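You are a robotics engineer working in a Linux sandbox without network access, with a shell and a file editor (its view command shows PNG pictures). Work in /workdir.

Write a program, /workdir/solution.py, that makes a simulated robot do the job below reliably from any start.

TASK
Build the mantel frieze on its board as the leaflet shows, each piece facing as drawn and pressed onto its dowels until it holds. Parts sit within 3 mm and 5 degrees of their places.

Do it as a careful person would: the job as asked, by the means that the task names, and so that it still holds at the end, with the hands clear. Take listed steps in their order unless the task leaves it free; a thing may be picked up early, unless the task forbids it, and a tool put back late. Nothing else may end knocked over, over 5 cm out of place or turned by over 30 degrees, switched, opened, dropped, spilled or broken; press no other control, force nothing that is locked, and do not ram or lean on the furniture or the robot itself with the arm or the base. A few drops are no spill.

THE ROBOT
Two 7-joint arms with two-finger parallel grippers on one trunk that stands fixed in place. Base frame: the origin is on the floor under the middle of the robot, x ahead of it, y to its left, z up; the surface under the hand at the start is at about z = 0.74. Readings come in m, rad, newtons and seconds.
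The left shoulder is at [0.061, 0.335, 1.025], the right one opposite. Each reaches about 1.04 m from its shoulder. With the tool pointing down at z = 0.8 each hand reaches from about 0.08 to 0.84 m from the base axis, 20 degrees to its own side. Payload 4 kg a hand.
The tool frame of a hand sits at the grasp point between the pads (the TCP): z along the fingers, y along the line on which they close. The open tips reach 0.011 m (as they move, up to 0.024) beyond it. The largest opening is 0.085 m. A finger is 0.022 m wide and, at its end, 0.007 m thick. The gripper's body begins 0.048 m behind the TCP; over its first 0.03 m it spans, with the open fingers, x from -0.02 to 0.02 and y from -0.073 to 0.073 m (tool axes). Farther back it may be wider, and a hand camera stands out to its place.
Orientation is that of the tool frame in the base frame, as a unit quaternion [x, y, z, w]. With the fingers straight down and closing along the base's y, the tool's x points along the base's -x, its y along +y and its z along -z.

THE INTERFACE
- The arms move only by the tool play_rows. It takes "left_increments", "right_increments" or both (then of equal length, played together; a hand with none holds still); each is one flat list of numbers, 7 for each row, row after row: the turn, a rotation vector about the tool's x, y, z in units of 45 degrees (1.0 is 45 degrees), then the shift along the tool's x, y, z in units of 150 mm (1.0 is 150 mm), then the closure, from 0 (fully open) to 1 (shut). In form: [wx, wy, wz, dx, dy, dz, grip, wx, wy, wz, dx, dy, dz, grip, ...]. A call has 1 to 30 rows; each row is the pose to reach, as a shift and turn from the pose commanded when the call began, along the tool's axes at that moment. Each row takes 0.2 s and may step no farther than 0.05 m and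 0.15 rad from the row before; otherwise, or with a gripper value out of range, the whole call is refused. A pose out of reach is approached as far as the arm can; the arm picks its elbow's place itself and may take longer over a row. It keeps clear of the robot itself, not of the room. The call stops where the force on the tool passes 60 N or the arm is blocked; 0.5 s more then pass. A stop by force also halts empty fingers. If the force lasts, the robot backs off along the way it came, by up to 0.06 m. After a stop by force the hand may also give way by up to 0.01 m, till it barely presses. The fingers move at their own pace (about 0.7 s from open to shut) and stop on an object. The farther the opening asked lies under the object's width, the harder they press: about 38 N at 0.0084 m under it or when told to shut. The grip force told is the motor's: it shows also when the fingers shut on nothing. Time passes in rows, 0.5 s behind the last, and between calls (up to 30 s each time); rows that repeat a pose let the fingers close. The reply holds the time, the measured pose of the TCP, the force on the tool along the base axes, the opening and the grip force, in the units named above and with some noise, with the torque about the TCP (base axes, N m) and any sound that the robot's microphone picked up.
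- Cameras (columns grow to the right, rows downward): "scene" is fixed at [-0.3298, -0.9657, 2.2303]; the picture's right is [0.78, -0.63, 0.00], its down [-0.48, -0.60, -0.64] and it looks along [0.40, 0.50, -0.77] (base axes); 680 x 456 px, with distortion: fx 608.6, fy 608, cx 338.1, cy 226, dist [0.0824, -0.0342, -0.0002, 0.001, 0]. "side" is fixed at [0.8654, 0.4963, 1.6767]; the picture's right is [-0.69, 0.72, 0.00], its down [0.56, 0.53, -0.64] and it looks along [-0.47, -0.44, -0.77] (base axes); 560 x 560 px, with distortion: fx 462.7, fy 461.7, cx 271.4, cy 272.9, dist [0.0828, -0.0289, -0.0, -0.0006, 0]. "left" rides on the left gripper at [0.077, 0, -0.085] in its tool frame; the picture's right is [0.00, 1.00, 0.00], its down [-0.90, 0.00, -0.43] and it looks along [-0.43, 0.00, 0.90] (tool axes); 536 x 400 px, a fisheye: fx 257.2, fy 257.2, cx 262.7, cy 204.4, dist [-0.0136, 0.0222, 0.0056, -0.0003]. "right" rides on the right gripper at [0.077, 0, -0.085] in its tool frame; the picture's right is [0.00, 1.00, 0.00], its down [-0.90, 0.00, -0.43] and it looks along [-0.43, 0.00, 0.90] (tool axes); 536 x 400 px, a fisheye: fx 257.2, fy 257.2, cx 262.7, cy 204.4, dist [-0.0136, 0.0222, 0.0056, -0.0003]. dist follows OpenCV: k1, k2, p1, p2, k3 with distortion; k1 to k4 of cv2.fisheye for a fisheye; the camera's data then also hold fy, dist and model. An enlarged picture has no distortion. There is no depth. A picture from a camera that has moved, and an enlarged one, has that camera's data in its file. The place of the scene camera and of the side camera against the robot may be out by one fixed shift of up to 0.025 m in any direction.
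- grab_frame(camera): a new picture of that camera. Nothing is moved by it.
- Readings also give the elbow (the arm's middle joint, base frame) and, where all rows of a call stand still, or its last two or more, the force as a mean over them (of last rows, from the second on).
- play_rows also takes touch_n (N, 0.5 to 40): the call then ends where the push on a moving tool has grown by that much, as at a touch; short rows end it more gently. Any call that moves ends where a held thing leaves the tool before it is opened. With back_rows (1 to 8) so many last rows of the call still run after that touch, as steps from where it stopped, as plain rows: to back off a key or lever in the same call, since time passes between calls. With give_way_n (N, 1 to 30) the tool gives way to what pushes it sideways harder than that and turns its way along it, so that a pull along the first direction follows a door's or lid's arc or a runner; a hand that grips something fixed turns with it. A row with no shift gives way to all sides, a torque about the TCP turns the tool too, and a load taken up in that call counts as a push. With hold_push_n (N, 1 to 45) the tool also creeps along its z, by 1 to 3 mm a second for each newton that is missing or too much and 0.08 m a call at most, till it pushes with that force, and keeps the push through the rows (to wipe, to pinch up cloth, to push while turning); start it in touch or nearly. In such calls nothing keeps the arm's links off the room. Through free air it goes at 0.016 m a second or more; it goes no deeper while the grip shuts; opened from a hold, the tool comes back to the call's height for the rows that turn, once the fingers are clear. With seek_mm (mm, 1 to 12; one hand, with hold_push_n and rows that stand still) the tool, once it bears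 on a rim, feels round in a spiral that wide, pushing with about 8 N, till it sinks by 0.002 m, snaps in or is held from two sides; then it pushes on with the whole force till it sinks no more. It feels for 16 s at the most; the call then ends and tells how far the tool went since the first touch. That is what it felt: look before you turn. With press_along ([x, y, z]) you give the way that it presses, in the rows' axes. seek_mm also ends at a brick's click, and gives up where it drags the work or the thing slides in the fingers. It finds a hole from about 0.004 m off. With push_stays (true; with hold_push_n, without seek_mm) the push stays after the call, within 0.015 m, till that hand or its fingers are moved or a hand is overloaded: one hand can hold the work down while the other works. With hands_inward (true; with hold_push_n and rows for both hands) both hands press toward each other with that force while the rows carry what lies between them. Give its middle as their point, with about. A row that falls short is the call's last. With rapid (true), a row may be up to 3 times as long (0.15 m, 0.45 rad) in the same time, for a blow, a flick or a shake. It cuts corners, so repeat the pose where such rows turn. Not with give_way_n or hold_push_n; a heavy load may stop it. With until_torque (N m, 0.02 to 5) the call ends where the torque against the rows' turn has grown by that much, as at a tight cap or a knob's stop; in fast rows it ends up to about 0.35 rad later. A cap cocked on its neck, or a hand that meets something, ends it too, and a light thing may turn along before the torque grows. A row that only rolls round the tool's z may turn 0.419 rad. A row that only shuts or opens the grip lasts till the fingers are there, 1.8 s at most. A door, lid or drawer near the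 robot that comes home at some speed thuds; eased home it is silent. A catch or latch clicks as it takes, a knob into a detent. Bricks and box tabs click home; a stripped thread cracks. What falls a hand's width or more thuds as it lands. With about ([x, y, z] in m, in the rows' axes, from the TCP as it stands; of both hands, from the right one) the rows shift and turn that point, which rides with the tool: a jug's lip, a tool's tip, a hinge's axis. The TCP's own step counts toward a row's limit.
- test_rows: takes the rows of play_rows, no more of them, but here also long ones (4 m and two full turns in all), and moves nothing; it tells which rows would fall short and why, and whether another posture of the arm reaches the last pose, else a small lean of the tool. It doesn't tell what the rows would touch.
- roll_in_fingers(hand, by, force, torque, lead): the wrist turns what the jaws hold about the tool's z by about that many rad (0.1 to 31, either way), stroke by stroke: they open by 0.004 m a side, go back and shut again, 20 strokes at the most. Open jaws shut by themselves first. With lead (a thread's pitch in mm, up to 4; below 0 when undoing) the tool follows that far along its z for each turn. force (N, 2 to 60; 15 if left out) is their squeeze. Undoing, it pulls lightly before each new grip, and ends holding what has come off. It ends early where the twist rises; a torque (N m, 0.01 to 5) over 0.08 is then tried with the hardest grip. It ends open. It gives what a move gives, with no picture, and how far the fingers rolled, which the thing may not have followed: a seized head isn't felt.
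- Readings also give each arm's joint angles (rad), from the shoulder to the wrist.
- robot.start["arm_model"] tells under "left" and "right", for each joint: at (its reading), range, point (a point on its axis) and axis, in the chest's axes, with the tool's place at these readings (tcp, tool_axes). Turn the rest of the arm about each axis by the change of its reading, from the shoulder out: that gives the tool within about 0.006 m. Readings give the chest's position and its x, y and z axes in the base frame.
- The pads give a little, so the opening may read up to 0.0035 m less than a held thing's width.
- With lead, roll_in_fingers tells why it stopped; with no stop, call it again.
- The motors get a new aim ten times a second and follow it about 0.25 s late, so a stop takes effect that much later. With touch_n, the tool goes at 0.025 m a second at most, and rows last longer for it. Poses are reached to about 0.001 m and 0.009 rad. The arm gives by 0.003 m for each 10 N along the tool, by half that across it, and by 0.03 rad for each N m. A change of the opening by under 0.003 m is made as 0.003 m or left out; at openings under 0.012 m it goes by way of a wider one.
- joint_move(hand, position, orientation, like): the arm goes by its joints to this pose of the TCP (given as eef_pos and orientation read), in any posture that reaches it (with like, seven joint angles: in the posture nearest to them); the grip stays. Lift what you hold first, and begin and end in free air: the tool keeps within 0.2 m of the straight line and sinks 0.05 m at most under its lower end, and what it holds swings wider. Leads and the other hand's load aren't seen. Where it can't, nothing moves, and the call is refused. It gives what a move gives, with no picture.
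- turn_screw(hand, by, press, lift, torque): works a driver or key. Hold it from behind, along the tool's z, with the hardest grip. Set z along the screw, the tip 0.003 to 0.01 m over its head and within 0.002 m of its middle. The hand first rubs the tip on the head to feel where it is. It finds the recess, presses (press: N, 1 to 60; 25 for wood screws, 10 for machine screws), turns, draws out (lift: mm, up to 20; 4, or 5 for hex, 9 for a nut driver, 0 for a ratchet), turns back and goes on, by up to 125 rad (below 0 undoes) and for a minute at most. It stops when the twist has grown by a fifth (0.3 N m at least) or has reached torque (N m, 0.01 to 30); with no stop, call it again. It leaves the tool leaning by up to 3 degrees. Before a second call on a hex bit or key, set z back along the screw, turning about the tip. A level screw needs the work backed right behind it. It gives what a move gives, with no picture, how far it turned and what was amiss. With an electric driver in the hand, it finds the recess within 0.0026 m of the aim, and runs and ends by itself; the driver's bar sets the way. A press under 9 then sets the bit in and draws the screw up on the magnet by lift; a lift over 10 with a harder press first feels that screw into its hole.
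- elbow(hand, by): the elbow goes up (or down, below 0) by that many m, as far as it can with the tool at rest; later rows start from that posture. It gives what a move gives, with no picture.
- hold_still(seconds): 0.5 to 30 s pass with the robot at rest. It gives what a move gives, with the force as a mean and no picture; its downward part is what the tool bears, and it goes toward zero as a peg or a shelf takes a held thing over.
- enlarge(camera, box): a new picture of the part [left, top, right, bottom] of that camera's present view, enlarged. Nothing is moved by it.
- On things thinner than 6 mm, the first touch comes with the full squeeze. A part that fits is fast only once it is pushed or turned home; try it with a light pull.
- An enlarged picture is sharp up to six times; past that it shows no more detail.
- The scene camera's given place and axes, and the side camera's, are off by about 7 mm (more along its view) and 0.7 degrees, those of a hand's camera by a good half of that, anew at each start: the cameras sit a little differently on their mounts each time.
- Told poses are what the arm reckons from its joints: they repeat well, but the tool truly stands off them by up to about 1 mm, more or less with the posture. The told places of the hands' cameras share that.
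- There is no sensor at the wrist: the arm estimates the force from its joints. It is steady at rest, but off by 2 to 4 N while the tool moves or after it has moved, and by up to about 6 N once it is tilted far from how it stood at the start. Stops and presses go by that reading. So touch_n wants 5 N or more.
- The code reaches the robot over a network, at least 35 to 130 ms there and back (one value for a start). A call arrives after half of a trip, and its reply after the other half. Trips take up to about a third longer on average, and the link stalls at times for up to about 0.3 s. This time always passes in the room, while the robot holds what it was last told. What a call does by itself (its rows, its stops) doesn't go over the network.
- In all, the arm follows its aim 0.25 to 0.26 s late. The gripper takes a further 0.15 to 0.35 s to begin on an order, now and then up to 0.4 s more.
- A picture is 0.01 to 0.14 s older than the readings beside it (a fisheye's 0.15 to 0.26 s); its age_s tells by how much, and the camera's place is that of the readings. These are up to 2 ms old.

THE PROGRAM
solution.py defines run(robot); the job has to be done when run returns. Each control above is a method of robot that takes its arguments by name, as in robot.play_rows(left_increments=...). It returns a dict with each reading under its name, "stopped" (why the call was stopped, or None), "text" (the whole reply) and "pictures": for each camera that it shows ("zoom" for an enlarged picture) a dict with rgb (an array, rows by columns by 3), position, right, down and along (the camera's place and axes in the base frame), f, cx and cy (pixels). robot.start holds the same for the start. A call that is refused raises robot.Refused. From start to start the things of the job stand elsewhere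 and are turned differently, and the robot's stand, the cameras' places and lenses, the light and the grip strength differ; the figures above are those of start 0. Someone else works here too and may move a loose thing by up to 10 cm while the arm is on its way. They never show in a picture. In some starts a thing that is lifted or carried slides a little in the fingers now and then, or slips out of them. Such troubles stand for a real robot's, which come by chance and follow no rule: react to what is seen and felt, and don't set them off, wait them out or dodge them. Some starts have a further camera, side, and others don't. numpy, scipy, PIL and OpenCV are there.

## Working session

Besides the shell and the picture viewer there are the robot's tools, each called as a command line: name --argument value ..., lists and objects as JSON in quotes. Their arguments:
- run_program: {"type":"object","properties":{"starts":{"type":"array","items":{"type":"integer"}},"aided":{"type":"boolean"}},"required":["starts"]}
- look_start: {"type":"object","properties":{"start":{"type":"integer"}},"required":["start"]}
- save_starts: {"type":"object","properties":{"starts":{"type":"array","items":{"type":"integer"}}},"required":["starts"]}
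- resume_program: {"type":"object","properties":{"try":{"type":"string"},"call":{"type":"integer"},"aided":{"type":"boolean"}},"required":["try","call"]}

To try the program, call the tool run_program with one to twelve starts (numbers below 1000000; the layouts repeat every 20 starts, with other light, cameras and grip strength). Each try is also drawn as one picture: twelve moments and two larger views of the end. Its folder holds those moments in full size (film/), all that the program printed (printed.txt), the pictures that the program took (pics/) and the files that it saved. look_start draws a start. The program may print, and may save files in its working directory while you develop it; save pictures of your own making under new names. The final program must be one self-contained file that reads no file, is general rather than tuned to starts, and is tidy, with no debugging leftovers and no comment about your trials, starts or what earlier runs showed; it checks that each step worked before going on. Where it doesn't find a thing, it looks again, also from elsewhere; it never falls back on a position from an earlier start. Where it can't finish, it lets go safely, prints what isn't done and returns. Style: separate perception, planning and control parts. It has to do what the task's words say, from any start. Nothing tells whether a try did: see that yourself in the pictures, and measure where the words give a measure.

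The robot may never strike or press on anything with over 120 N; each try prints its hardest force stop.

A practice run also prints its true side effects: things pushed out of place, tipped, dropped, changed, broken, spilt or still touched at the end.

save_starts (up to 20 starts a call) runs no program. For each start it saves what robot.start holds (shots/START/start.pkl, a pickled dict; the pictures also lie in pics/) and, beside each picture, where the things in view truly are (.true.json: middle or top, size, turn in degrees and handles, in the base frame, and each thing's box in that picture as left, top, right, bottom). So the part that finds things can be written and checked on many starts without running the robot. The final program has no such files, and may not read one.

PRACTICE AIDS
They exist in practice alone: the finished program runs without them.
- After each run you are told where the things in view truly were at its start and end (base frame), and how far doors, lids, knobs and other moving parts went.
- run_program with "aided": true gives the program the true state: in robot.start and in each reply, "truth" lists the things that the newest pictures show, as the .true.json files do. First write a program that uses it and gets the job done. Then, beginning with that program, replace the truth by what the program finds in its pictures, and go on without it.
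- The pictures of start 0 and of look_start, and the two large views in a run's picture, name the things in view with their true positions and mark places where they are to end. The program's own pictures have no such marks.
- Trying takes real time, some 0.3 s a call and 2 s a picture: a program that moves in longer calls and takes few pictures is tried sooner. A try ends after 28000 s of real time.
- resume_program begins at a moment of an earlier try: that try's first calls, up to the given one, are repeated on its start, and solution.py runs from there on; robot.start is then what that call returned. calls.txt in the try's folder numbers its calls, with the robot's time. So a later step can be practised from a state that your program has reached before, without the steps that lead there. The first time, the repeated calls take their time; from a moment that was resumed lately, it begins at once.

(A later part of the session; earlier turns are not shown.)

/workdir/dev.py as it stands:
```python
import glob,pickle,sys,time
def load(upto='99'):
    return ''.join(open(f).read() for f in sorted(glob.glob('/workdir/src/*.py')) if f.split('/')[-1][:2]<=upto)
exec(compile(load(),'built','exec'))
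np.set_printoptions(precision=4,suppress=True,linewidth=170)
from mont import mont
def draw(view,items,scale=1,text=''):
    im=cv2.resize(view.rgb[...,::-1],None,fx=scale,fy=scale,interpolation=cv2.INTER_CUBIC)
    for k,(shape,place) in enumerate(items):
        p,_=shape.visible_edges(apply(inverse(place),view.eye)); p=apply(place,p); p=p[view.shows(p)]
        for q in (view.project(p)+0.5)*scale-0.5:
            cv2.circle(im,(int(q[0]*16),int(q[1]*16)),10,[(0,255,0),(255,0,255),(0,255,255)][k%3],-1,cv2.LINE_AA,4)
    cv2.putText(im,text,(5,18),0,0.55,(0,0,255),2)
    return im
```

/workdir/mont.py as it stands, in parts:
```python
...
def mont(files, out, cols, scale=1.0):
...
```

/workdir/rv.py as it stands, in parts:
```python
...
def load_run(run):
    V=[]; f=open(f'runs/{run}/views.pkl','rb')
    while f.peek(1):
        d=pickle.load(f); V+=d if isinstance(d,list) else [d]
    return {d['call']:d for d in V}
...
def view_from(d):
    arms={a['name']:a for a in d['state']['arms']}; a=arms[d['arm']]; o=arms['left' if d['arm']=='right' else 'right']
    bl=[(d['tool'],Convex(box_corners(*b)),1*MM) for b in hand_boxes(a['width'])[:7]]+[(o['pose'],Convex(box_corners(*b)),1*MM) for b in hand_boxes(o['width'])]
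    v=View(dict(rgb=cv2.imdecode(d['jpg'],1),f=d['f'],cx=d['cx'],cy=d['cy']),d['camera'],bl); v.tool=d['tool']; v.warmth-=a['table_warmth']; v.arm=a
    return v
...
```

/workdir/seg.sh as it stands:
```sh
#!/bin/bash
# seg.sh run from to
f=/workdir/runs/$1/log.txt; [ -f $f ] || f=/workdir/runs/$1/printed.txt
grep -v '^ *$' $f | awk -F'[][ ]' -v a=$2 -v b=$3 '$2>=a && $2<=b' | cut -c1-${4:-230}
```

```bash
cd /workdir; ./seg.sh 038_start73 925 1020 200 | head -80; echo; ./seg.sh 038_start75 845 990 200 | head -60
```

```text
[927 1998s 1673]    ! None snap
[928 2000s 1673]   push True left tilt 0 z0 816.3  817.2:-3,1,6 817.1:-4,2,13 816.9:-7,3,19 815.9:-6,3,25
[928 2000s 1673] == checkpoint cornice
[930 2003s 1679] refresh [0, 0, 0, 0, 0, 0, 1] corn0(0.534,0.312,60) 1.55
[934 2019s 1685] profile corn0(0.534,0.312,60) 1.55 share 1.00
[934 2019s 1685] MOVE cornice left w30 tilt 8/8 to [ 0.684 -0.05   0.758] slot q [-0.915  0.578  0.29 ]
[938 2031s 1690] track True 0.68 0.1 -1.9 0.2 -0.0 0.0 -0.0
[942 2037s 1691]   picked w30.1 [-0.5  1.1 -4.8]
[945 2044s 1694] SETBACK TEST DROP corn
[950 2057s 1702] refresh [0, 0, 0, 0, 0, 0, 0] 
[956 2068s 1819]   window [ 0.6873 -0.2639  0.7646] 0.93 0.690 715.9 1.9 767.2 0.3 102.9 -0.2
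[956 2068s 1819] SEARCH [952, 954, 956] 6 (0.687, -0.264, 0.766) (-0.0, -1.0, -0.0) -> corn1(0.741,0.002,-0) 0.69 ASKEW z0.761 up[-0.97  0.   -0.22]
[960 2109s 1827] == checkpoint cornice
[960 2109s 1828] HANDOVER corn1(0.741,0.002,-0) 0.69 ASKEW z0.761 up[-0.97 -0.   -0.22] None
[960 2109s 1831] DRAG corn1(0.741,0.002,-0) 0.69 ASKEW z0.761 up[-0.97 -0.   -0.22] ('right', '742.9 3.2 808.3 -157.2 -65.1 -27.7', '-26.0 15.0 0.0 0.0 0.0 0.0')
[969 2133s 1837]   dragged  807.7:8,-10,5
[969 2133s 1837] == checkpoint cornice
[974 2146s 1844] refresh [0, 0, 0, 0, 0, 0, 0] 
[980 2158s 1986]   window [0.7173 0.2317 0.7646] 0.85 0.612 710.6 6.7 768.8 0.0 105.3 -0.3
[980 2158s 1986] SEARCH [976, 978, 980] 6 (0.717, 0.232, 0.755) (0.01, 1.0, 0.0) -> corn1(0.736,0.007,-0) 0.61 ASKEW z0.762 up[-0.96 -0.   -0.26]
[982 2192s 1994] HANDOVER corn1(0.736,0.007,-0) 0.61 ASKEW z0.762 up[-0.96 -0.   -0.26] None
[982 2192s 1997] DRAG corn1(0.736,0.007,-0) 0.61 ASKEW z0.762 up[-0.96 -0.   -0.26] ('left', '737.3 5.2 809.7 157.2 -65.1 27.7', '-21.2 21.2 0.0 0.0 0.0 0.0')
[988 2205s 2001]   dragged  808.6:3,-3,7
[988 2205s 2001] == checkpoint cornice
[990 2209s 2005] refresh [0, 0, 0, 0, 0, 0, 0] 
[996 2221s 2145]   window [0.715  0.2429 0.7646] 0.88 0.613 710.5 7.4 768.3 0.1 105.3 -0.2
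[996 2221s 2145] SEARCH [992, 994, 996] 6 (0.715, 0.243, 0.755) (0.0, 1.0, 0.0) -> corn1(0.736,0.007,-0) 0.61 ASKEW z0.761 up[-0.96 -0.   -0.26]
[998 2254s 2154] HANDOVER corn1(0.736,0.007,-0) 0.61 ASKEW z0.761 up[-0.96  0.   -0.26] None
[998 2254s 2157] DRAG corn1(0.736,0.007,-0) 0.61 ASKEW z0.761 up[-0.96  0.   -0.26] ('right', '737.4 8.8 809.0 -157.2 -65.1 -27.7', '-21.2 21.2 0.0 0.0 0.0 0.0')
[1005 2275s 2163]   dragged  807.7:6,-9,5
[1005 2275s 2163] == checkpoint cornice
[1010 2288s 2169] refresh [0, 0, 0, 0, 0, 0, 0] 
[1016 2301s 2333]   window [0.7148 0.2436 0.7646] 0.87 0.610 708.8 11.0 769.3 0.1 106.3 -0.0
[1016 2301s 2333] SEARCH [1012, 1014, 1016] 6 (0.715, 0.244, 0.755) (0.0, 1.0, 0.0) -> corn1(0.734,0.011,-0) 0.61 ASKEW z0.762 up[-0.96  0.   -0.28]
[1018 2334s 2341] HANDOVER corn1(0.734,0.011,0) 0.61 ASKEW z0.761 up[-0.96  0.   -0.28] None
[1018 2334s 2343] DRAG corn1(0.734,0.011,0) 0.61 ASKEW z0.761 up[-0.96  0.   -0.28] ('left', '736.2 11.0 810.2 0.0 160.0 0.0', '-21.2 21.2 0.0 0.0 0.0 0.0')

[846 1765s 1500] refresh [0, 0, 0, 0, 0, 0, 1] corn0(0.392,-0.003,0) 1.77
[848 1772s 1504] profile corn0(0.392,-0.003,0) 1.77 share 1.00
[848 1772s 1504] MOVE cornice right w30 tilt 0/0 to [ 0.683 -0.05   0.758] slot q [-1.614  0.74  -1.489]
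[853 1784s 1509] track True 0.80 -0.2 -1.9 0.6 -0.0 0.0 0.0
[857 1791s 1510]   picked w29.9 [-0.9 -1.7 -2.8]
[860 1796s 1513] SETBACK TEST DROP corn
[863 1802s 1515] refresh [0, 0, 0, 0, 0, 0, 0] 
[869 1813s 1599]   window [ 0.6872 -0.2641  0.7648] 0.33 0.112 670.7 -78.3 844.2 -145.6 -6.3 89.9
[869 1813s 1599] SEARCH [865, 867, 869] 6 (0.687, -0.264, 0.766) (0.01, -1.0, -0.0) -> None
[877 1861s 1713]   window [0.6847 0.1659 0.7648] 0.27 0.071 667.4 -20.6 843.8 149.9 -7.0 -85.6
[877 1861s 1713] SEARCH [873, 875, 877] 6 (0.685, 0.166, 0.766) (-0.01, 1.0, 0.0) -> None
[877 1861s 1713] == checkpoint cornice
[902 1965s 1778] refresh [0, 0, 0, 0, 0, 0, 1] corn2(0.438,-0.030,-178) 0.21
[905 1983s 1785] refresh [0, 0, 0, 0, 0, 0, 1] corn1(0.439,-0.030,-178) 0.33
[907 1989s 1788] profile roun1(0.442,-0.029,-178) 0.33 share 0.62
[911 1999s 1792] profile dark1(0.448,-0.030,2) 0.33 share 0.67
[911 1999s 1792] holes 905 False dark1(0.448,-0.030,2) 0.33 was dark1(0.448,-0.030,2) 0.33
[916 2011s 1796] holes 916 True dark1(0.448,-0.030,2) 0.33 was dark1(0.448,-0.030,2) 0.33
[916 2011s 1802] refresh [0, 0, 2, 0, 0, 0, 0] dark1(0.426,-0.025,2) 0.93
[921 2026s 1810] refresh [0, 0, 2, 0, 0, 0, 0] dark1(0.424,-0.025,-178) 0.41
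[925 2039s 1815] profile roun1(0.426,-0.031,2) 0.41 share 0.60
[929 2049s 1818] profile dark1(0.424,-0.031,2) 0.41 share 0.64
[929 2049s 1818] holes 921 False dark1(0.424,-0.031,2) 0.41 was dark1(0.424,-0.031,2) 0.41
[934 2061s 1822] holes 934 False dark1(0.424,-0.031,2) 0.41 was dark1(0.424,-0.031,2) 0.41
[939 2072s 1825] holes 939 False dark1(0.424,-0.031,2) 0.41 was dark1(0.424,-0.031,2) 0.41
[943 2084s 1829] holes 943 True dark1(0.424,-0.031,-178) 0.41 was dark1(0.424,-0.031,2) 0.41
[943 2084s 1832] refresh [0, 0, 2, 0, 0, 0, 0] 
[948 2100s 1837] refresh [0, 0, 2, 0, 0, 0, 0] 
[954 2112s 1978]   window [ 0.6494 -0.2649  0.7648] None
[954 2112s 1978] SEARCH [950, 952, 954] 6 (0.649, -0.265, 0.766) (0.0, -1.0, -0.0) -> None
[962 2160s 2132]   window [0.6492 0.1651 0.7648] None
[962 2160s 2132] SEARCH [958, 960, 962] 6 (0.649, 0.165, 0.766) (-0.0, 1.0, 0.0) -> None
[967 2202s 2142] refresh [0, 0, 2, 0, 0, 0, 0] 
[974 2215s 2306]   window [ 0.5494 -0.265   0.7648] None
[974 2215s 2306] SEARCH [970, 972, 974] 6 (0.549, -0.265, 0.766) (0.0, -1.0, -0.0) -> None
[982 2264s 2461]   window [0.5492 0.165  0.7648] None
[982 2264s 2461] SEARCH [978, 980, 982] 6 (0.549, 0.165, 0.766) (-0.0, 1.0, 0.0) -> None
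[987 2306s 2473] refresh [0, 0, 2, 0, 0, 0, 0] 
```

```bash
cd /workdir; cat rv.py; cat t19.py; ls runs/038_start73; cat src/40_reach.py
```

```text
from dev import *
def load_run(run):
    V=[]; f=open(f'runs/{run}/views.pkl','rb')
    while f.peek(1):
        d=pickle.load(f); V+=d if isinstance(d,list) else [d]
    return {d['call']:d for d in V}
def scene_from(st):
    sc=Scene(); sc.table_height,sc.table_outline,sc.board,sc.stand=st['scene']
    for k,T,score,slot,holds,insp,*rest in st['pieces']:
        p=Piece(LEAFLET_ORDER[k],T,score); p.slot=None if slot is None else p.kind.slots[slot]; p.holds=holds; p.askew=bool(rest and rest[0]); sc.pieces.append(p)
    return sc
def view_from(d):
    arms={a['name']:a for a in d['state']['arms']}; a=arms[d['arm']]; o=arms['left' if d['arm']=='right' else 'right']
    bl=[(d['tool'],Convex(box_corners(*b)),1*MM) for b in hand_boxes(a['width'])[:7]]+[(o['pose'],Convex(box_corners(*b)),1*MM) for b in hand_boxes(o['width'])]
    v=View(dict(rgb=cv2.imdecode(d['jpg'],1),f=d['f'],cx=d['cx'],cy=d['cy']),d['camera'],bl); v.tool=d['tool']; v.warmth-=a['table_warmth']; v.arm=a
    return v
def tw(T): return ' '.join(f'{v:.1f}' for v in to_twist(T)*[1e3,1e3,1e3,57.3,57.3,57.3])
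if __name__=='__main__':
    R=load_run(sys.argv[1]); ims=[]
    for c in eval(sys.argv[2]):
        d=R[c]; v=view_from(d); sc=scene_from(d['state'])
        ims.append(draw(v,[(p.kind.shape,p.pose) for p in sc.pieces] if len(sys.argv)>3 else [],text=str(c)))
    mont(ims,'v/a.png',min(3,len(ims)),1 if len(ims)<7 else 0.8)
from t16 import *
import dev
def trial(run,calls,kind,pt,out,show=True):
    R=load_run(run); V=[view_from(R[c]) for c in calls]; sc=scene_from(R[calls[-1]]['state']); sc.forget([p for p in sc.loose if p.kind is kind and kind.is_long])
    L=[]; o=dev.fit_freely
    def ff(*a):
        r=o(*a); L.append((f'{r.support:.2f}',tw(r.pose),'from',tw(a[2].pose),bool(is_possible(sc,Piece(kind,r.pose))))); return r
    dev.fit_freely=ff; t=time.time()
    p=find_fallen(sc,V,kind,np.array(pt),np.array(out,float)); dev.fit_freely=o
    print("     ",calls,p and (tw(p.pose),round(float(p.score),3)),f'{time.time()-t:.0f}s'); [print('   ',*l) for l in sorted(L)[::-1][:6 if show else 0]]
    return V,sc,p
if __name__=='__main__':
    trial('024_start14',[326,328,331],BAND,(0.558,0.214,.74),(0,1,0))
calls.txt
film
film.png
log.txt
pics
printed.txt
solution.py
start.pkl
state1005.pkl
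state1023.pkl
state1043.pkl
state1063.pkl
state107.pkl
state1083.pkl
state1103.pkl
state1123.pkl
state1143.pkl
state1163.pkl
state1183.pkl
state1203.pkl
state1223.pkl
state1245.pkl
state1262.pkl
state1276.pkl
state1290.pkl
state1304.pkl
state1318.pkl
state1333.pkl
state134.pkl
state1349.pkl
state1365.pkl
state1381.pkl
state1407.pkl
state1417.pkl
state1427.pkl
state1437.pkl
state153.pkl
state169.pkl
state197.pkl
state230.pkl
state260.pkl
state288.pkl
state319.pkl
state360.pkl
state399.pkl
state421.pkl
state472.pkl
state493.pkl
state523.pkl
state53.pkl
state554.pkl
state584.pkl
state624.pkl
state693.pkl
state709.pkl
state735.pkl
state750.pkl
state760.pkl
state775.pkl
state804.pkl
state81.pkl
state821.pkl
state836.pkl
state866.pkl
state882.pkl
state897.pkl
state928.pkl
state960.pkl
state969.pkl
state988.pkl
views.pkl
# ======================================================================================
# Planning, part 1: what an arm can reach, and paths
# ======================================================================================

HAND_DOWN = turn(EY, np.pi)


def hand_pose(position, yaw=0.0, pitch=0.0):
    """Tool pointing down, turned by yaw; a positive pitch swings the camera's side down."""
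    return shift(*position) @ turn(EZ, yaw) @ turn(EY, -pitch) @ HAND_DOWN


def straight(start, goal, step, count=None, turn_step=0.12):
    twist = to_twist(inverse(start) @ goal)
    count = count or int(np.ceil(max(np.linalg.norm(twist[:3]) / step,
                                     np.linalg.norm(twist[3:]) / turn_step, 0.5)))
    return [start @ from_twist(twist * (k + 1) / count) for k in range(count)]


def swing_and_spin(tool):
    """A tool's attitude as a spin about the vertical, followed by a swing away from it."""
    axis = np.cross(-EZ, tool[:3, 2])
    swing = unit(axis) * np.arctan2(np.linalg.norm(axis), -tool[2, 2])
    return swing, heading(from_twist(np.r_[0, 0, 0, -swing]) @ tool @ HAND_DOWN)


class Reach:
    """The arm as shoulder, elbow and wrist, with the elbow up and a little outward."""

    SPAN = (0.27, 0.733)
    BEND = 1.95
    RAISE = 80 * DEG    # of the upper arm: through the upright, the shoulder's joints would flip
    ROLL = 3.2      # a little past the joint's stop: the elbow makes up for that

    def __init__(self, model, start):
        axes, origin = np.array(start["chest axes"]), np.array(start["chest position"])
        points = np.array(model["point"]) @ axes + origin
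        tcp = np.array(model["tcp"]) @ axes + origin
        self.shoulder, self.side = points[1], np.sign(points[1, 1])
        self.upper, self.fore = np.linalg.norm(points[[3, 5]] - points[[1, 3]], axis=1)
        self.hand = np.linalg.norm(tcp - points[5])
        tool = pose((np.array(model["tool_axes"]) @ axes).T, tcp)
        self.roll_sign = np.sign(np.array(model["axis"][6]) @ axes @ tool[:3, 2])
        self.roll_zero = 0.0
        self.roll_zero = model["at"][6] - self._roll(tool, unit(points[5] - points[3]))

    def wrist(self, tools):
        return tools[..., :3, 3] - self.hand * tools[..., :3, 2]

    def _roll(self, tools, forearm):
        across, along = (tools[..., :3, 1] * forearm).sum(-1), (tools[..., :3, 0] * forearm).sum(-1)
        return wrap(self.roll_zero - self.roll_sign * np.arctan2(across, along))

    def posture(self, tools):
        """Span from shoulder to wrist; the wrist's bend, its part that folds the way the elbow
        does, and its roll."""
        line = self.wrist(tools) - self.shoulder
        span = np.linalg.norm(line, axis=-1, keepdims=True)
        line = line / span
        foot = np.clip((self.upper ** 2 - self.fore ** 2 + span ** 2) / (2 * span), 0, self.upper)
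        outward = self.side * unit(np.cross(EZ, line))
        raised = unit(self.side * np.cross(line, outward) + 0.25 * outward)
        forearm = unit((span - foot) * line - np.sqrt(self.upper ** 2 - foot ** 2) * raised)
        bend = np.arccos(np.clip((forearm * tools[..., :3, 2]).sum(-1), -1, 1))
        fold = (np.cross(forearm, tools[..., :3, 2]) * np.cross(raised, line)).sum(-1)
        return span[..., 0], bend, fold, self._roll(tools, forearm)

    def strain(self, tools):
        """Zero for easy poses, growing toward the arm's limits, infinite beyond them."""
        span, bend, fold, roll = self.posture(tools)
        near_limits = (np.maximum(span - 0.69, 0) / 0.04 + np.maximum(0.33 - span, 0) / 0.06
                       + np.maximum(np.abs(roll) - 2.85, 0) / 0.4 + np.maximum(0.45 - fold, 0) / 0.3)
        line = self.wrist(tools) - self.shoulder
        possible = ((span > self.SPAN[0]) & (span < self.SPAN[1]) & (bend < self.BEND) & (fold > 0.15)
                    & (np.linalg.norm(line[..., :2], axis=-1) > self._nearest(line[..., 2])))
        return np.where(possible, near_limits, np.inf)

    def _nearest(self, height):
        """How near the wrist may come to the shoulder's vertical, at this height over the shoulder."""
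        drop = self.upper * np.sin(self.RAISE) - height
        return self.upper * np.cos(self.RAISE) + np.sqrt(np.maximum(self.fore ** 2 - drop ** 2, 0))

    def pulled_in(self, tool):
        """The pose, shifted level toward or away from the shoulder as far as the reach demands."""
        line = self.wrist(tool) - self.shoulder
        near, far = np.sqrt(np.maximum(np.square(self.SPAN) - line[2] ** 2, 0))
        flat = np.linalg.norm(line[:2])
        return shift(*line[:2] * (np.clip(flat, max(near, self._nearest(line[2])), far) / flat - 1)) @ tool

    def sweep(self, start, goal, roll):
        """A way from pose to pose that spins the way round that the wrist's roll allows."""
        (swing0, spin0), (swing1, spin1) = swing_and_spin(start), swing_and_spin(goal)
        ways = []
        for spin in wrap(spin1 - spin0) + 2 * np.pi * np.array([0, -1, 1]):
            length = max((abs(spin) + np.linalg.norm(swing1 - swing0)) / 0.12,
                         np.linalg.norm(goal[:3, 3] - start[:3, 3]) / 0.035)
            tools = np.array([shift(*start[:3, 3] * (1 - share) + goal[:3, 3] * share)
                              @ from_twist(np.r_[0, 0, 0, swing0 * (1 - share) + swing1 * share])
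                              @ turn(EZ, spin0 + spin * share) @ HAND_DOWN
                              for share in np.linspace(0, 1, int(length) + 2)])
            rolls = np.unwrap(np.r_[roll, self.posture(tools)[3]])
            ways.append((max(abs(rolls[-1]), self.ROLL), abs(spin), list(tools)))
        return min(ways, key=lambda way: way[:2])[2]
```

```bash
cd /workdir; python3 - <<'E'
from rv import *
ims=[]
for run,calls in (('038_start73',[950,954]),('038_start75',[863,867]),):
    R=load_run(run)
    for c in calls:
        d=R[c]; v=view_from(d); ims.append(draw(v,[],text=run[-2:]+' '+str(c)))
mont(ims,'v/a.png',2,1)
E
./seg.sh 038_start74 895 990 200 | head -50; ./seg.sh 038_start78 830 900 200 | head -30;  ./seg.sh 038_start79 910 980 200 | head -30
```

```text
[896 1880s 1643] refresh [0, 0, 0, 0, 0, 0, 1] corn0(0.467,-0.005,1) 1.74
[898 1886s 1646] profile corn0(0.467,-0.005,1) 1.74 share 1.00
[898 1886s 1646] MOVE cornice right w30 tilt 8/7 to [ 0.683 -0.     0.758] slot q [-1.157  1.002 -1.131]
[901 1894s 1650] track True 0.87 -0.0 -1.9 0.2 0.0 -0.0 -0.0
[905 1900s 1652]   picked w30.0 [-0.7  0.8 -4.7]
[908 1905s 1654] SETBACK TEST DROP corn
[913 1918s 1661] refresh [0, 0, 0, 2, 0, 0, 0] toot0(0.612,-0.246,-108) 0.05, toot2(0.618,0.238,-109) 0.06
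[922 1937s 1778]   window [ 0.6864 -0.2144  0.7647] 0.29 0.077 684.2 -10.2 809.7 5.7 -75.0 -5.5
[922 1937s 1778] SEARCH [918, 920, 922] 6 (0.686, -0.214, 0.766) (0.0, -1.0, -0.0) -> None
[931 1985s 1920]   window [0.6846 0.2156 0.7647] 0.60 0.262 645.7 2.2 777.4 1.2 -72.1 1.8
[931 1985s 1920] SEARCH [927, 929, 931] 6 (0.685, 0.216, 0.766) (-0.0, 1.0, 0.0) -> corn2(0.621,0.001,2) 0.26 ASKEW z0.785 up[ 0.95 -0.    0.31]
[936 2027s 1931] == checkpoint cornice
[936 2027s 1931] HANDOVER corn2(0.622,0.003,2) 0.26 ASKEW z0.786 up[ 0.95 -0.01  0.3 ] None
[936 2027s 1935] DRAG corn2(0.622,0.003,2) 0.26 ASKEW z0.786 up[ 0.95 -0.01  0.3 ] ('left', '621.6 2.7 834.2 0.0 180.0 0.0', '-29.9 52.0 0.0 0.0 0.0 0.0')
[941 2044s 1940]    ! stopped in row 4 (left hand): touch None
[943 2049s 1942]   dragged  836.4:-0,0,-0
[943 2049s 1942] == checkpoint cornice
[948 2063s 1948] refresh [0, 0, 0, 0, 0, 0, 0] 
[957 2083s 2094]   window [0.584  0.2695 0.7647] 0.71 0.314 597.5 -4.7 786.0 -1.1 65.4 1.6
[957 2083s 2094] SEARCH [952, 954, 957] 6 (0.584, 0.27, 0.755) (-0.04, 1.0, 0.0) -> corn1(0.621,-0.004,2) 0.31 ASKEW z0.797 up[-0.91 -0.    0.42]
[962 2125s 2128] HANDOVER corn1(0.622,-0.004,2) 0.31 ASKEW z0.797 up[-0.91 -0.    0.42] ('left', 'w52/30', '533.6 14.1 892.7 56.3 16.1 -111.4', 'holds', '-16.5 -10.6 26.0 -75.7 58.1 -58.1', '|', '0.0 
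[967 2150s 2135] track True 0.57 -2.5 0.1 -0.6 0.3 1.9 0.1
[970 2155s 2136] SETBACK the fingers did not close on the cornice as they should
[970 2155s 2136]   release 
[977 2170s 2144] refresh [0, 0, 0, 1, 0, 1, 0] tall0(0.619,-0.236,-105) 0.06, toot0(0.610,0.238,109) 0.07
[984 2184s 2295]   window [ 0.6268 -0.2189  0.7647] 0.28 0.108 634.0 -10.8 816.8 -112.5 -12.7 132.0
[984 2184s 2295] SEARCH [980, 982, 984] 6 (0.627, -0.219, 0.755) (0.03, -1.0, -0.0) -> None
[833 1759s 1519] track True 0.65 0.4 -1.9 0.3 -0.0 0.0 0.0
[837 1766s 1521]   picked w29.9 [-0.9 -3.9 -5.1]
[840 1771s 1524] SETBACK TEST DROP corn
[845 1786s 1530] refresh [2, 0, 0, 0, 0, 0, 0] groo2(0.713,-0.072,-72) 0.17, groo2(0.598,0.187,-73) 0.25
[851 1797s 1616]   window [ 0.686  -0.2646  0.7641] 0.31 0.070 635.1 -65.3 839.2 4.6 -129.1 -10.7
[851 1797s 1616] SEARCH [847, 849, 851] 6 (0.686, -0.265, 0.765) (0.0, -1.0, -0.0) -> None
[859 1846s 1736]   window [0.6847 0.1654 0.7641] 0.35 0.112 662.1 -38.4 823.1 -128.2 -27.1 -110.5
[859 1846s 1736] SEARCH [855, 857, 859] 6 (0.685, 0.165, 0.765) (-0.0, 1.0, 0.0) -> None
[859 1846s 1736] == checkpoint cornice
[884 1950s 1802] refresh [2, 0, 0, 0, 0, 0, 0] groo3(0.556,0.248,120) 0.07, groo2(0.572,0.213,-71) 0.07
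[886 1967s 1811] refresh [4, 0, 0, 0, 0, 0, 0] groo0(0.721,-0.082,-65) 0.19, groo2(0.595,0.196,120) 0.13
[892 1981s 1953]   window [ 0.6489 -0.2644  0.7641] None
[892 1981s 1953] SEARCH [888, 890, 892] 6 (0.649, -0.264, 0.765) (0.0, -1.0, -0.0) -> None
[900 2029s 2097]   window [0.6484 0.1656 0.7641] None
[900 2029s 2097] SEARCH [896, 898, 900] 6 (0.648, 0.166, 0.765) (-0.0, 1.0, 0.0) -> None
[910 2013s 1603] profile corn0(0.616,0.481,30) 1.69 share 1.00
[910 2013s 1603] MOVE cornice left w30 tilt 0/0 to [0.634 0.1   0.758] slot q [-1.25   1.183 -0.035]
[913 2022s 1606] track True 0.73 -0.1 -2.2 0.0 -0.0 -0.0 0.0
[917 2029s 1608]   picked w30.0 [ 1.6  0.7 -4. ]
[920 2035s 1611] SETBACK TEST DROP corn
[923 2041s 1614] refresh [0, 0, 0, 0, 0, 0, 0] 
[929 2053s 1709]   window [0.6376 0.3152 0.7649] 0.81 0.582 735.6 191.0 779.9 8.2 -151.3 2.0
[929 2053s 1709] SEARCH [925, 927, 929] 6 (0.638, 0.315, 0.766) (0.01, 1.0, 0.0) -> corn2(0.723,0.190,6) 0.58 ASKEW z0.757 up[ 0.48  0.   -0.88]
[931 2088s 1717] == checkpoint cornice
[931 2088s 1717] HANDOVER corn2(0.723,0.190,6) 0.58 ASKEW z0.757 up[ 0.47  0.   -0.88] None
[931 2088s 1722] DRAG corn2(0.723,0.190,6) 0.58 ASKEW z0.757 up[ 0.47  0.   -0.88] None
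[931 2088s 1722] SETBACK there is no way to bring the cornice to its place
[933 2093s 1727] refresh [0, 0, 0, 0, 0, 0, 0] 
[939 2105s 1854]   window [0.7    0.4035 0.7649] 0.95 0.860 735.4 191.2 779.8 8.2 -151.4 2.0
[939 2105s 1854] SEARCH [935, 937, 939] 6 (0.7, 0.403, 0.755) (-0.11, 0.99, 0.0) -> corn2(0.723,0.190,6) 0.86 ASKEW z0.757 up[ 0.48  0.   -0.88]
[941 2140s 1862] == checkpoint cornice
[941 2140s 1862] HANDOVER corn2(0.723,0.190,6) 0.86 ASKEW z0.757 up[ 0.48 -0.   -0.88] None
[941 2140s 1869] DRAG corn2(0.723,0.190,6) 0.86 ASKEW z0.757 up[ 0.48 -0.   -0.88] None
[941 2140s 1869] SETBACK there is no way to bring the cornice to its place
[943 2145s 1875] refresh [0, 0, 0, 0, 0, 0, 0] 
[949 2157s 2013]   window [0.6997 0.4036 0.7649] 0.39 0.459 748.2 193.2 761.1 124.5 6.5 -123.5
[949 2157s 2013] SEARCH [945, 947, 949] 6 (0.7, 0.404, 0.755) (-0.11, 0.99, 0.0) -> None
[957 2205s 2153]   window [ 0.7467 -0.0238  0.7649] None
[957 2205s 2153] SEARCH [953, 955, 957] 6 (0.747, -0.024, 0.755) (0.11, -0.99, -0.0) -> None
[957 2205s 2153] == checkpoint cornice
```

View /workdir/v/a.png

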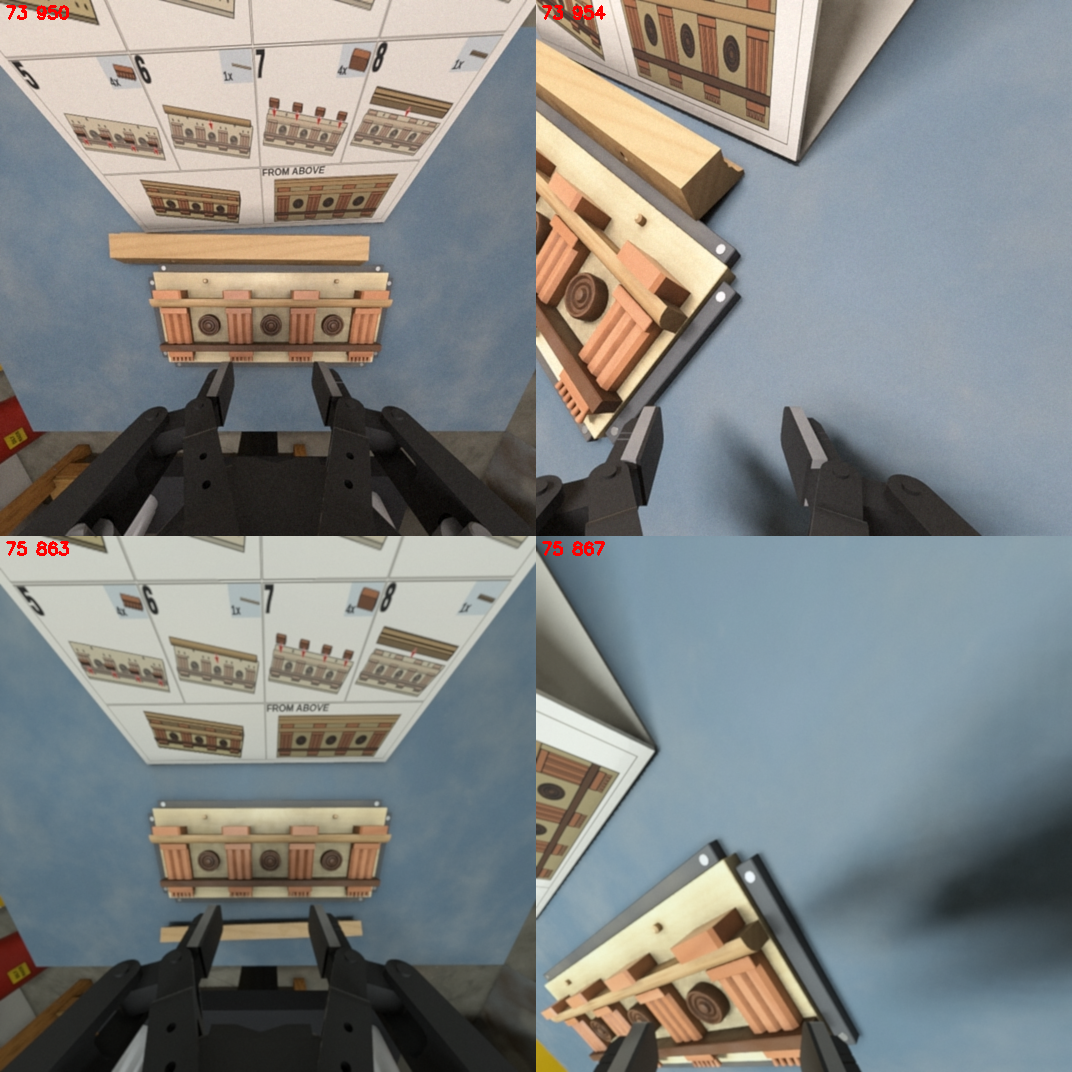

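```bash
cd /workdir; for f in $(grep -l "slipped in the fingers" runs/*/log.txt); do r=$(basename $(dirname $f)); grep -n "SETBACK the .* slipped" $f | while IFS=: read n rest; do echo "== $r $rest"; head -n $n $f | grep -E "MOVE|HANDOVER|ASIDE" | tail -1 | cut -c1-130; head -n $n $f | grep -E "refresh" | tail -1 | cut -c1-110;  head -n $n $f | tail -3 | head -2 | cut -c1-100; tail -n +$n $f | grep -E "refresh|SEARCH" | head -2 | cut -c1-170; done; done 2>/dev/null | head -230
```

```text
(no output)
```

```bash
cd /workdir; ls runs | tr '\n' ' '; grep -h SETBACK runs/*/log.txt | sed 's/.*SETBACK//' | sort | uniq -c | sort -rn | head -40
```

```text
018_start0 018_start2 018_start3 018_start4 018_start5 018_start6 019_start5 020_start1 020_start5 021_start10 021_start11 021_start12 021_start13 021_start6 021_start7 021_start8 021_start9 022_start13 023_start13 023_start6 023_start9 024_start14 024_start15 024_start16 025_start15 026_start20 026_start21 026_start22 026_start23 027_start24 027_start25 027_start28 027_start41 028_start30 028_start31 028_start34 028_start36 029_start34 030_start32 030_start37 030_start38 030_start39 031_start46 031_start47 031_start49 031_start53 031_start55 031_start59 032_start60 032_start61 032_start62 032_start63 032_start64 032_start65 032_start66 032_start67 032_start68 032_start69 032_start70 032_start71 033_start65 034_start65 035_start65 036_start65 037_start65 038_start72 038_start73 038_start74 038_start75 038_start76 038_start77 038_start78 038_start79      29  there is no pose to look from
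     20  there is no way to bring the tall block to its place
     15  the grooved block is not where it was
     10  the fingers met something on their way to the dark band
     10  TEST DROP dark
      9  the grooved block slipped out of the fingers
      7  there is no way to bring the cornice to its place
      5  the toothed strip is not where it was
      5  TEST DROP roun
      5  TEST DROP corn
      4  the tall block slipped out of the fingers
      4  the dark band does not go onto its dowels
      3  the toothed strip slipped out of the fingers
      3  the rosette has slid too far in the fingers
      3  the dark band slipped out of the fingers
      2  the tall block is not where it was
      2  the rosette slipped out of the fingers
      2  the rosette is not where it was
      2  the fingers did not close on the cornice as they should
      2  the cornice is not where it was
      1  the rounded moulding slipped out of the fingers
      1  the right hand did not get to its pose
      1  the left hand did not get to its pose
      1  the fingers met something on their way to the grooved block
      1  the fingers did not close on the grooved block as they should
      1  something is in the way under the dark band
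```

```bash
cd /workdir; cat src/60_control.py
```

```text
# ======================================================================================
# Control, part 1: the arms, through the robot's calls
# ======================================================================================

class Setback(Exception):
    """A step did not work out; the job goes on from a fresh look."""


class GiveUp(Exception):
    """The job cannot be finished."""


TROUBLES = (Setback, ValueError, IndexError, cv2.error)     # a picture may also defeat the arithmetic


class Arm:
    """One arm: its readings, the pose it was last told to take, its camera and its load."""

    def __init__(self, name, start):
        self.name = name
        self.side = 1 if name == "left" else -1
        self.read(start)
        self.aim = self.pose
        self.opening = MAX_OPENING
        self.load, self.hold = None, None       # the piece in the fingers; the tool's pose in its frame
        self.load_width = 0.0
        self.lens = start["pictures"][name]
        self.told_mount = inverse(self.pose) @ told_camera_pose(self.lens)
        self.mount = self.told_mount
        self.table_warmth = 0.0
        self.board = None                       # the board's pose as this arm reckons it
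        self.reach = Reach(start["arm_model"][name], start)
        self.home = hand_pose((0.35, 0.62 * self.side, 1.0), np.pi)

    def read(self, reply):
        rotation = Rotation.from_quat(reply[self.name + "_orientation"]).as_matrix()
        self.pose = pose(rotation, reply[self.name + "_eef_pos"])
        self.force = np.array(reply.get(self.name + "_mean force", reply[self.name + "_force"]))
        self.width = reply[self.name + "_gripper_width"]
        self.joints = np.array(reply[self.name + "_joint angles"])

    def rows(self, poses):
        """These poses, and the present opening, in the form that play_rows takes."""
        back, closure = inverse(self.aim), float(np.clip(1 - self.opening / MAX_OPENING, 0, 1))
        twists = [to_twist(back @ p) for p in poses]
        return [float(v) for t in twists for v in (*t[3:] / (np.pi / 4), *t[:3] / 0.15, closure)]

    def lens_box(self, points):
        """The part of the fisheye picture that holds these points."""
        x, y, z = apply(inverse(self.pose @ self.mount), points).T
        radius = np.hypot(x, y) + 1e-9
        angle = np.arctan2(radius, z)
        bent = angle * np.polyval([*self.lens["dist"][::-1], 1], angle ** 2) * self.lens["f"] / radius
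        pixels = np.c_[x * bent + self.lens["cx"], y * bent + self.lens["cy"]]
        size = np.array(self.lens["rgb"].shape[1::-1])
        low = np.clip(pixels.min(0), 0, size - 40)
        return [int(v) for v in (*low, *np.clip(pixels.max(0), low + 39, size - 1))]

    def blockers(self, tool, margin, count=None):
        return [(tool, Convex(box_corners(*box)), margin) for box in hand_boxes(self.width)[:count]]


class Body:
    """Both arms.  A path is a list of tool poses in the base frame, one for each row."""

    def __init__(self, robot):
        self.robot = robot
        self.arms = [Arm(name, robot.start) for name in ("left", "right")]
        self.snapped = False        # a piece has been heard to snap home

    def other(self, arm):
        return self.arms[1 - self.arms.index(arm)]

    def _call(self, control, **arguments):
        try:
            reply = getattr(self.robot, control)(**arguments)
        except self.robot.Refused as refusal:
            raise Setback(f"the robot refused a call: {refusal}")
        self.snapped |= "snap" in str(reply.get("heard", ""))
        return reply

    def _move(self, arm, goal, pressing, control, **arguments):
        """One call that moves the arm toward the goal; False if the robot stopped it early."""
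        reply = self._call(control, **arguments)
        for each in self.arms:
            each.read(reply)
        miss = to_twist(inverse(goal) @ arm.pose)
        # Rows count from the pose that the robot commands; the reading tells a part of how that has drifted.
        share = 0 if pressing else 0.4 if np.linalg.norm(miss[:3]) < 1.5 * MM else 0.8
        arm.aim = arm.pose if reply["stopped"] else goal @ from_twist(share * miss)
        if arm.load and "left the tool" in str(reply["stopped"]):
            raise Setback(f"the {arm.load.kind.name} slipped out of the fingers")
        return not reply["stopped"]

    def play(self, arm, path, pressing=False, **options):
        """Play the path; False if the robot stopped it early."""
        while path:
            path = straight(arm.aim, path[0], 0.048, turn_step=0.145) + path[1:]
            part, path = path[:20], path[20:]
            rows = {arm.name + "_increments": arm.rows(part)}
            if not self._move(arm, part[-1], pressing, "play_rows", **rows, **options):
                return False
        return True

    def change_posture(self, arm, joints):
        """Keep the hand's pose, with the joints as near to these angles as can be."""
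        self._move(arm, arm.aim, False, "joint_move", hand=arm.name, position=arm.aim[:3, 3].tolist(),
                   orientation=Rotation.from_matrix(arm.aim[:3, :3]).as_quat().tolist(), like=list(joints))

    def glide(self, arm, goal, step=0.02, rest=2, **options):
        return self.play(arm, straight(arm.aim, goal, step) + [goal] * rest, **options)

    def set_fingers(self, arm, opening):
        arm.opening = min(opening, MAX_OPENING)
        self.play(arm, [arm.aim], pressing=True)

    def look(self, arm, points, margin=1.0 * MM):
        """An enlarged picture round these points; the view also tells where the tool was."""
        picture = self._call("enlarge", camera=arm.name, box=arm.lens_box(points))["pictures"]["zoom"]
        tool, other = told_camera_pose(picture) @ inverse(arm.told_mount), self.other(arm)
        tool[:3, 3] = arm.pose[:3, 3]       # the picture has the finer attitude, the arm the truer position
        hands = arm.blockers(tool, margin, 7) + other.blockers(other.pose, margin)
        view = View(picture, tool @ arm.mount, hands)
        view.tool = tool
        view.warmth -= arm.table_warmth
        return view

    def look_ahead(self, arm, field, margin=1.0 * MM):
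        """A picture of a field that is given in the camera's own frame."""
        return self.look(arm, apply(arm.pose @ arm.mount, field), margin)
```

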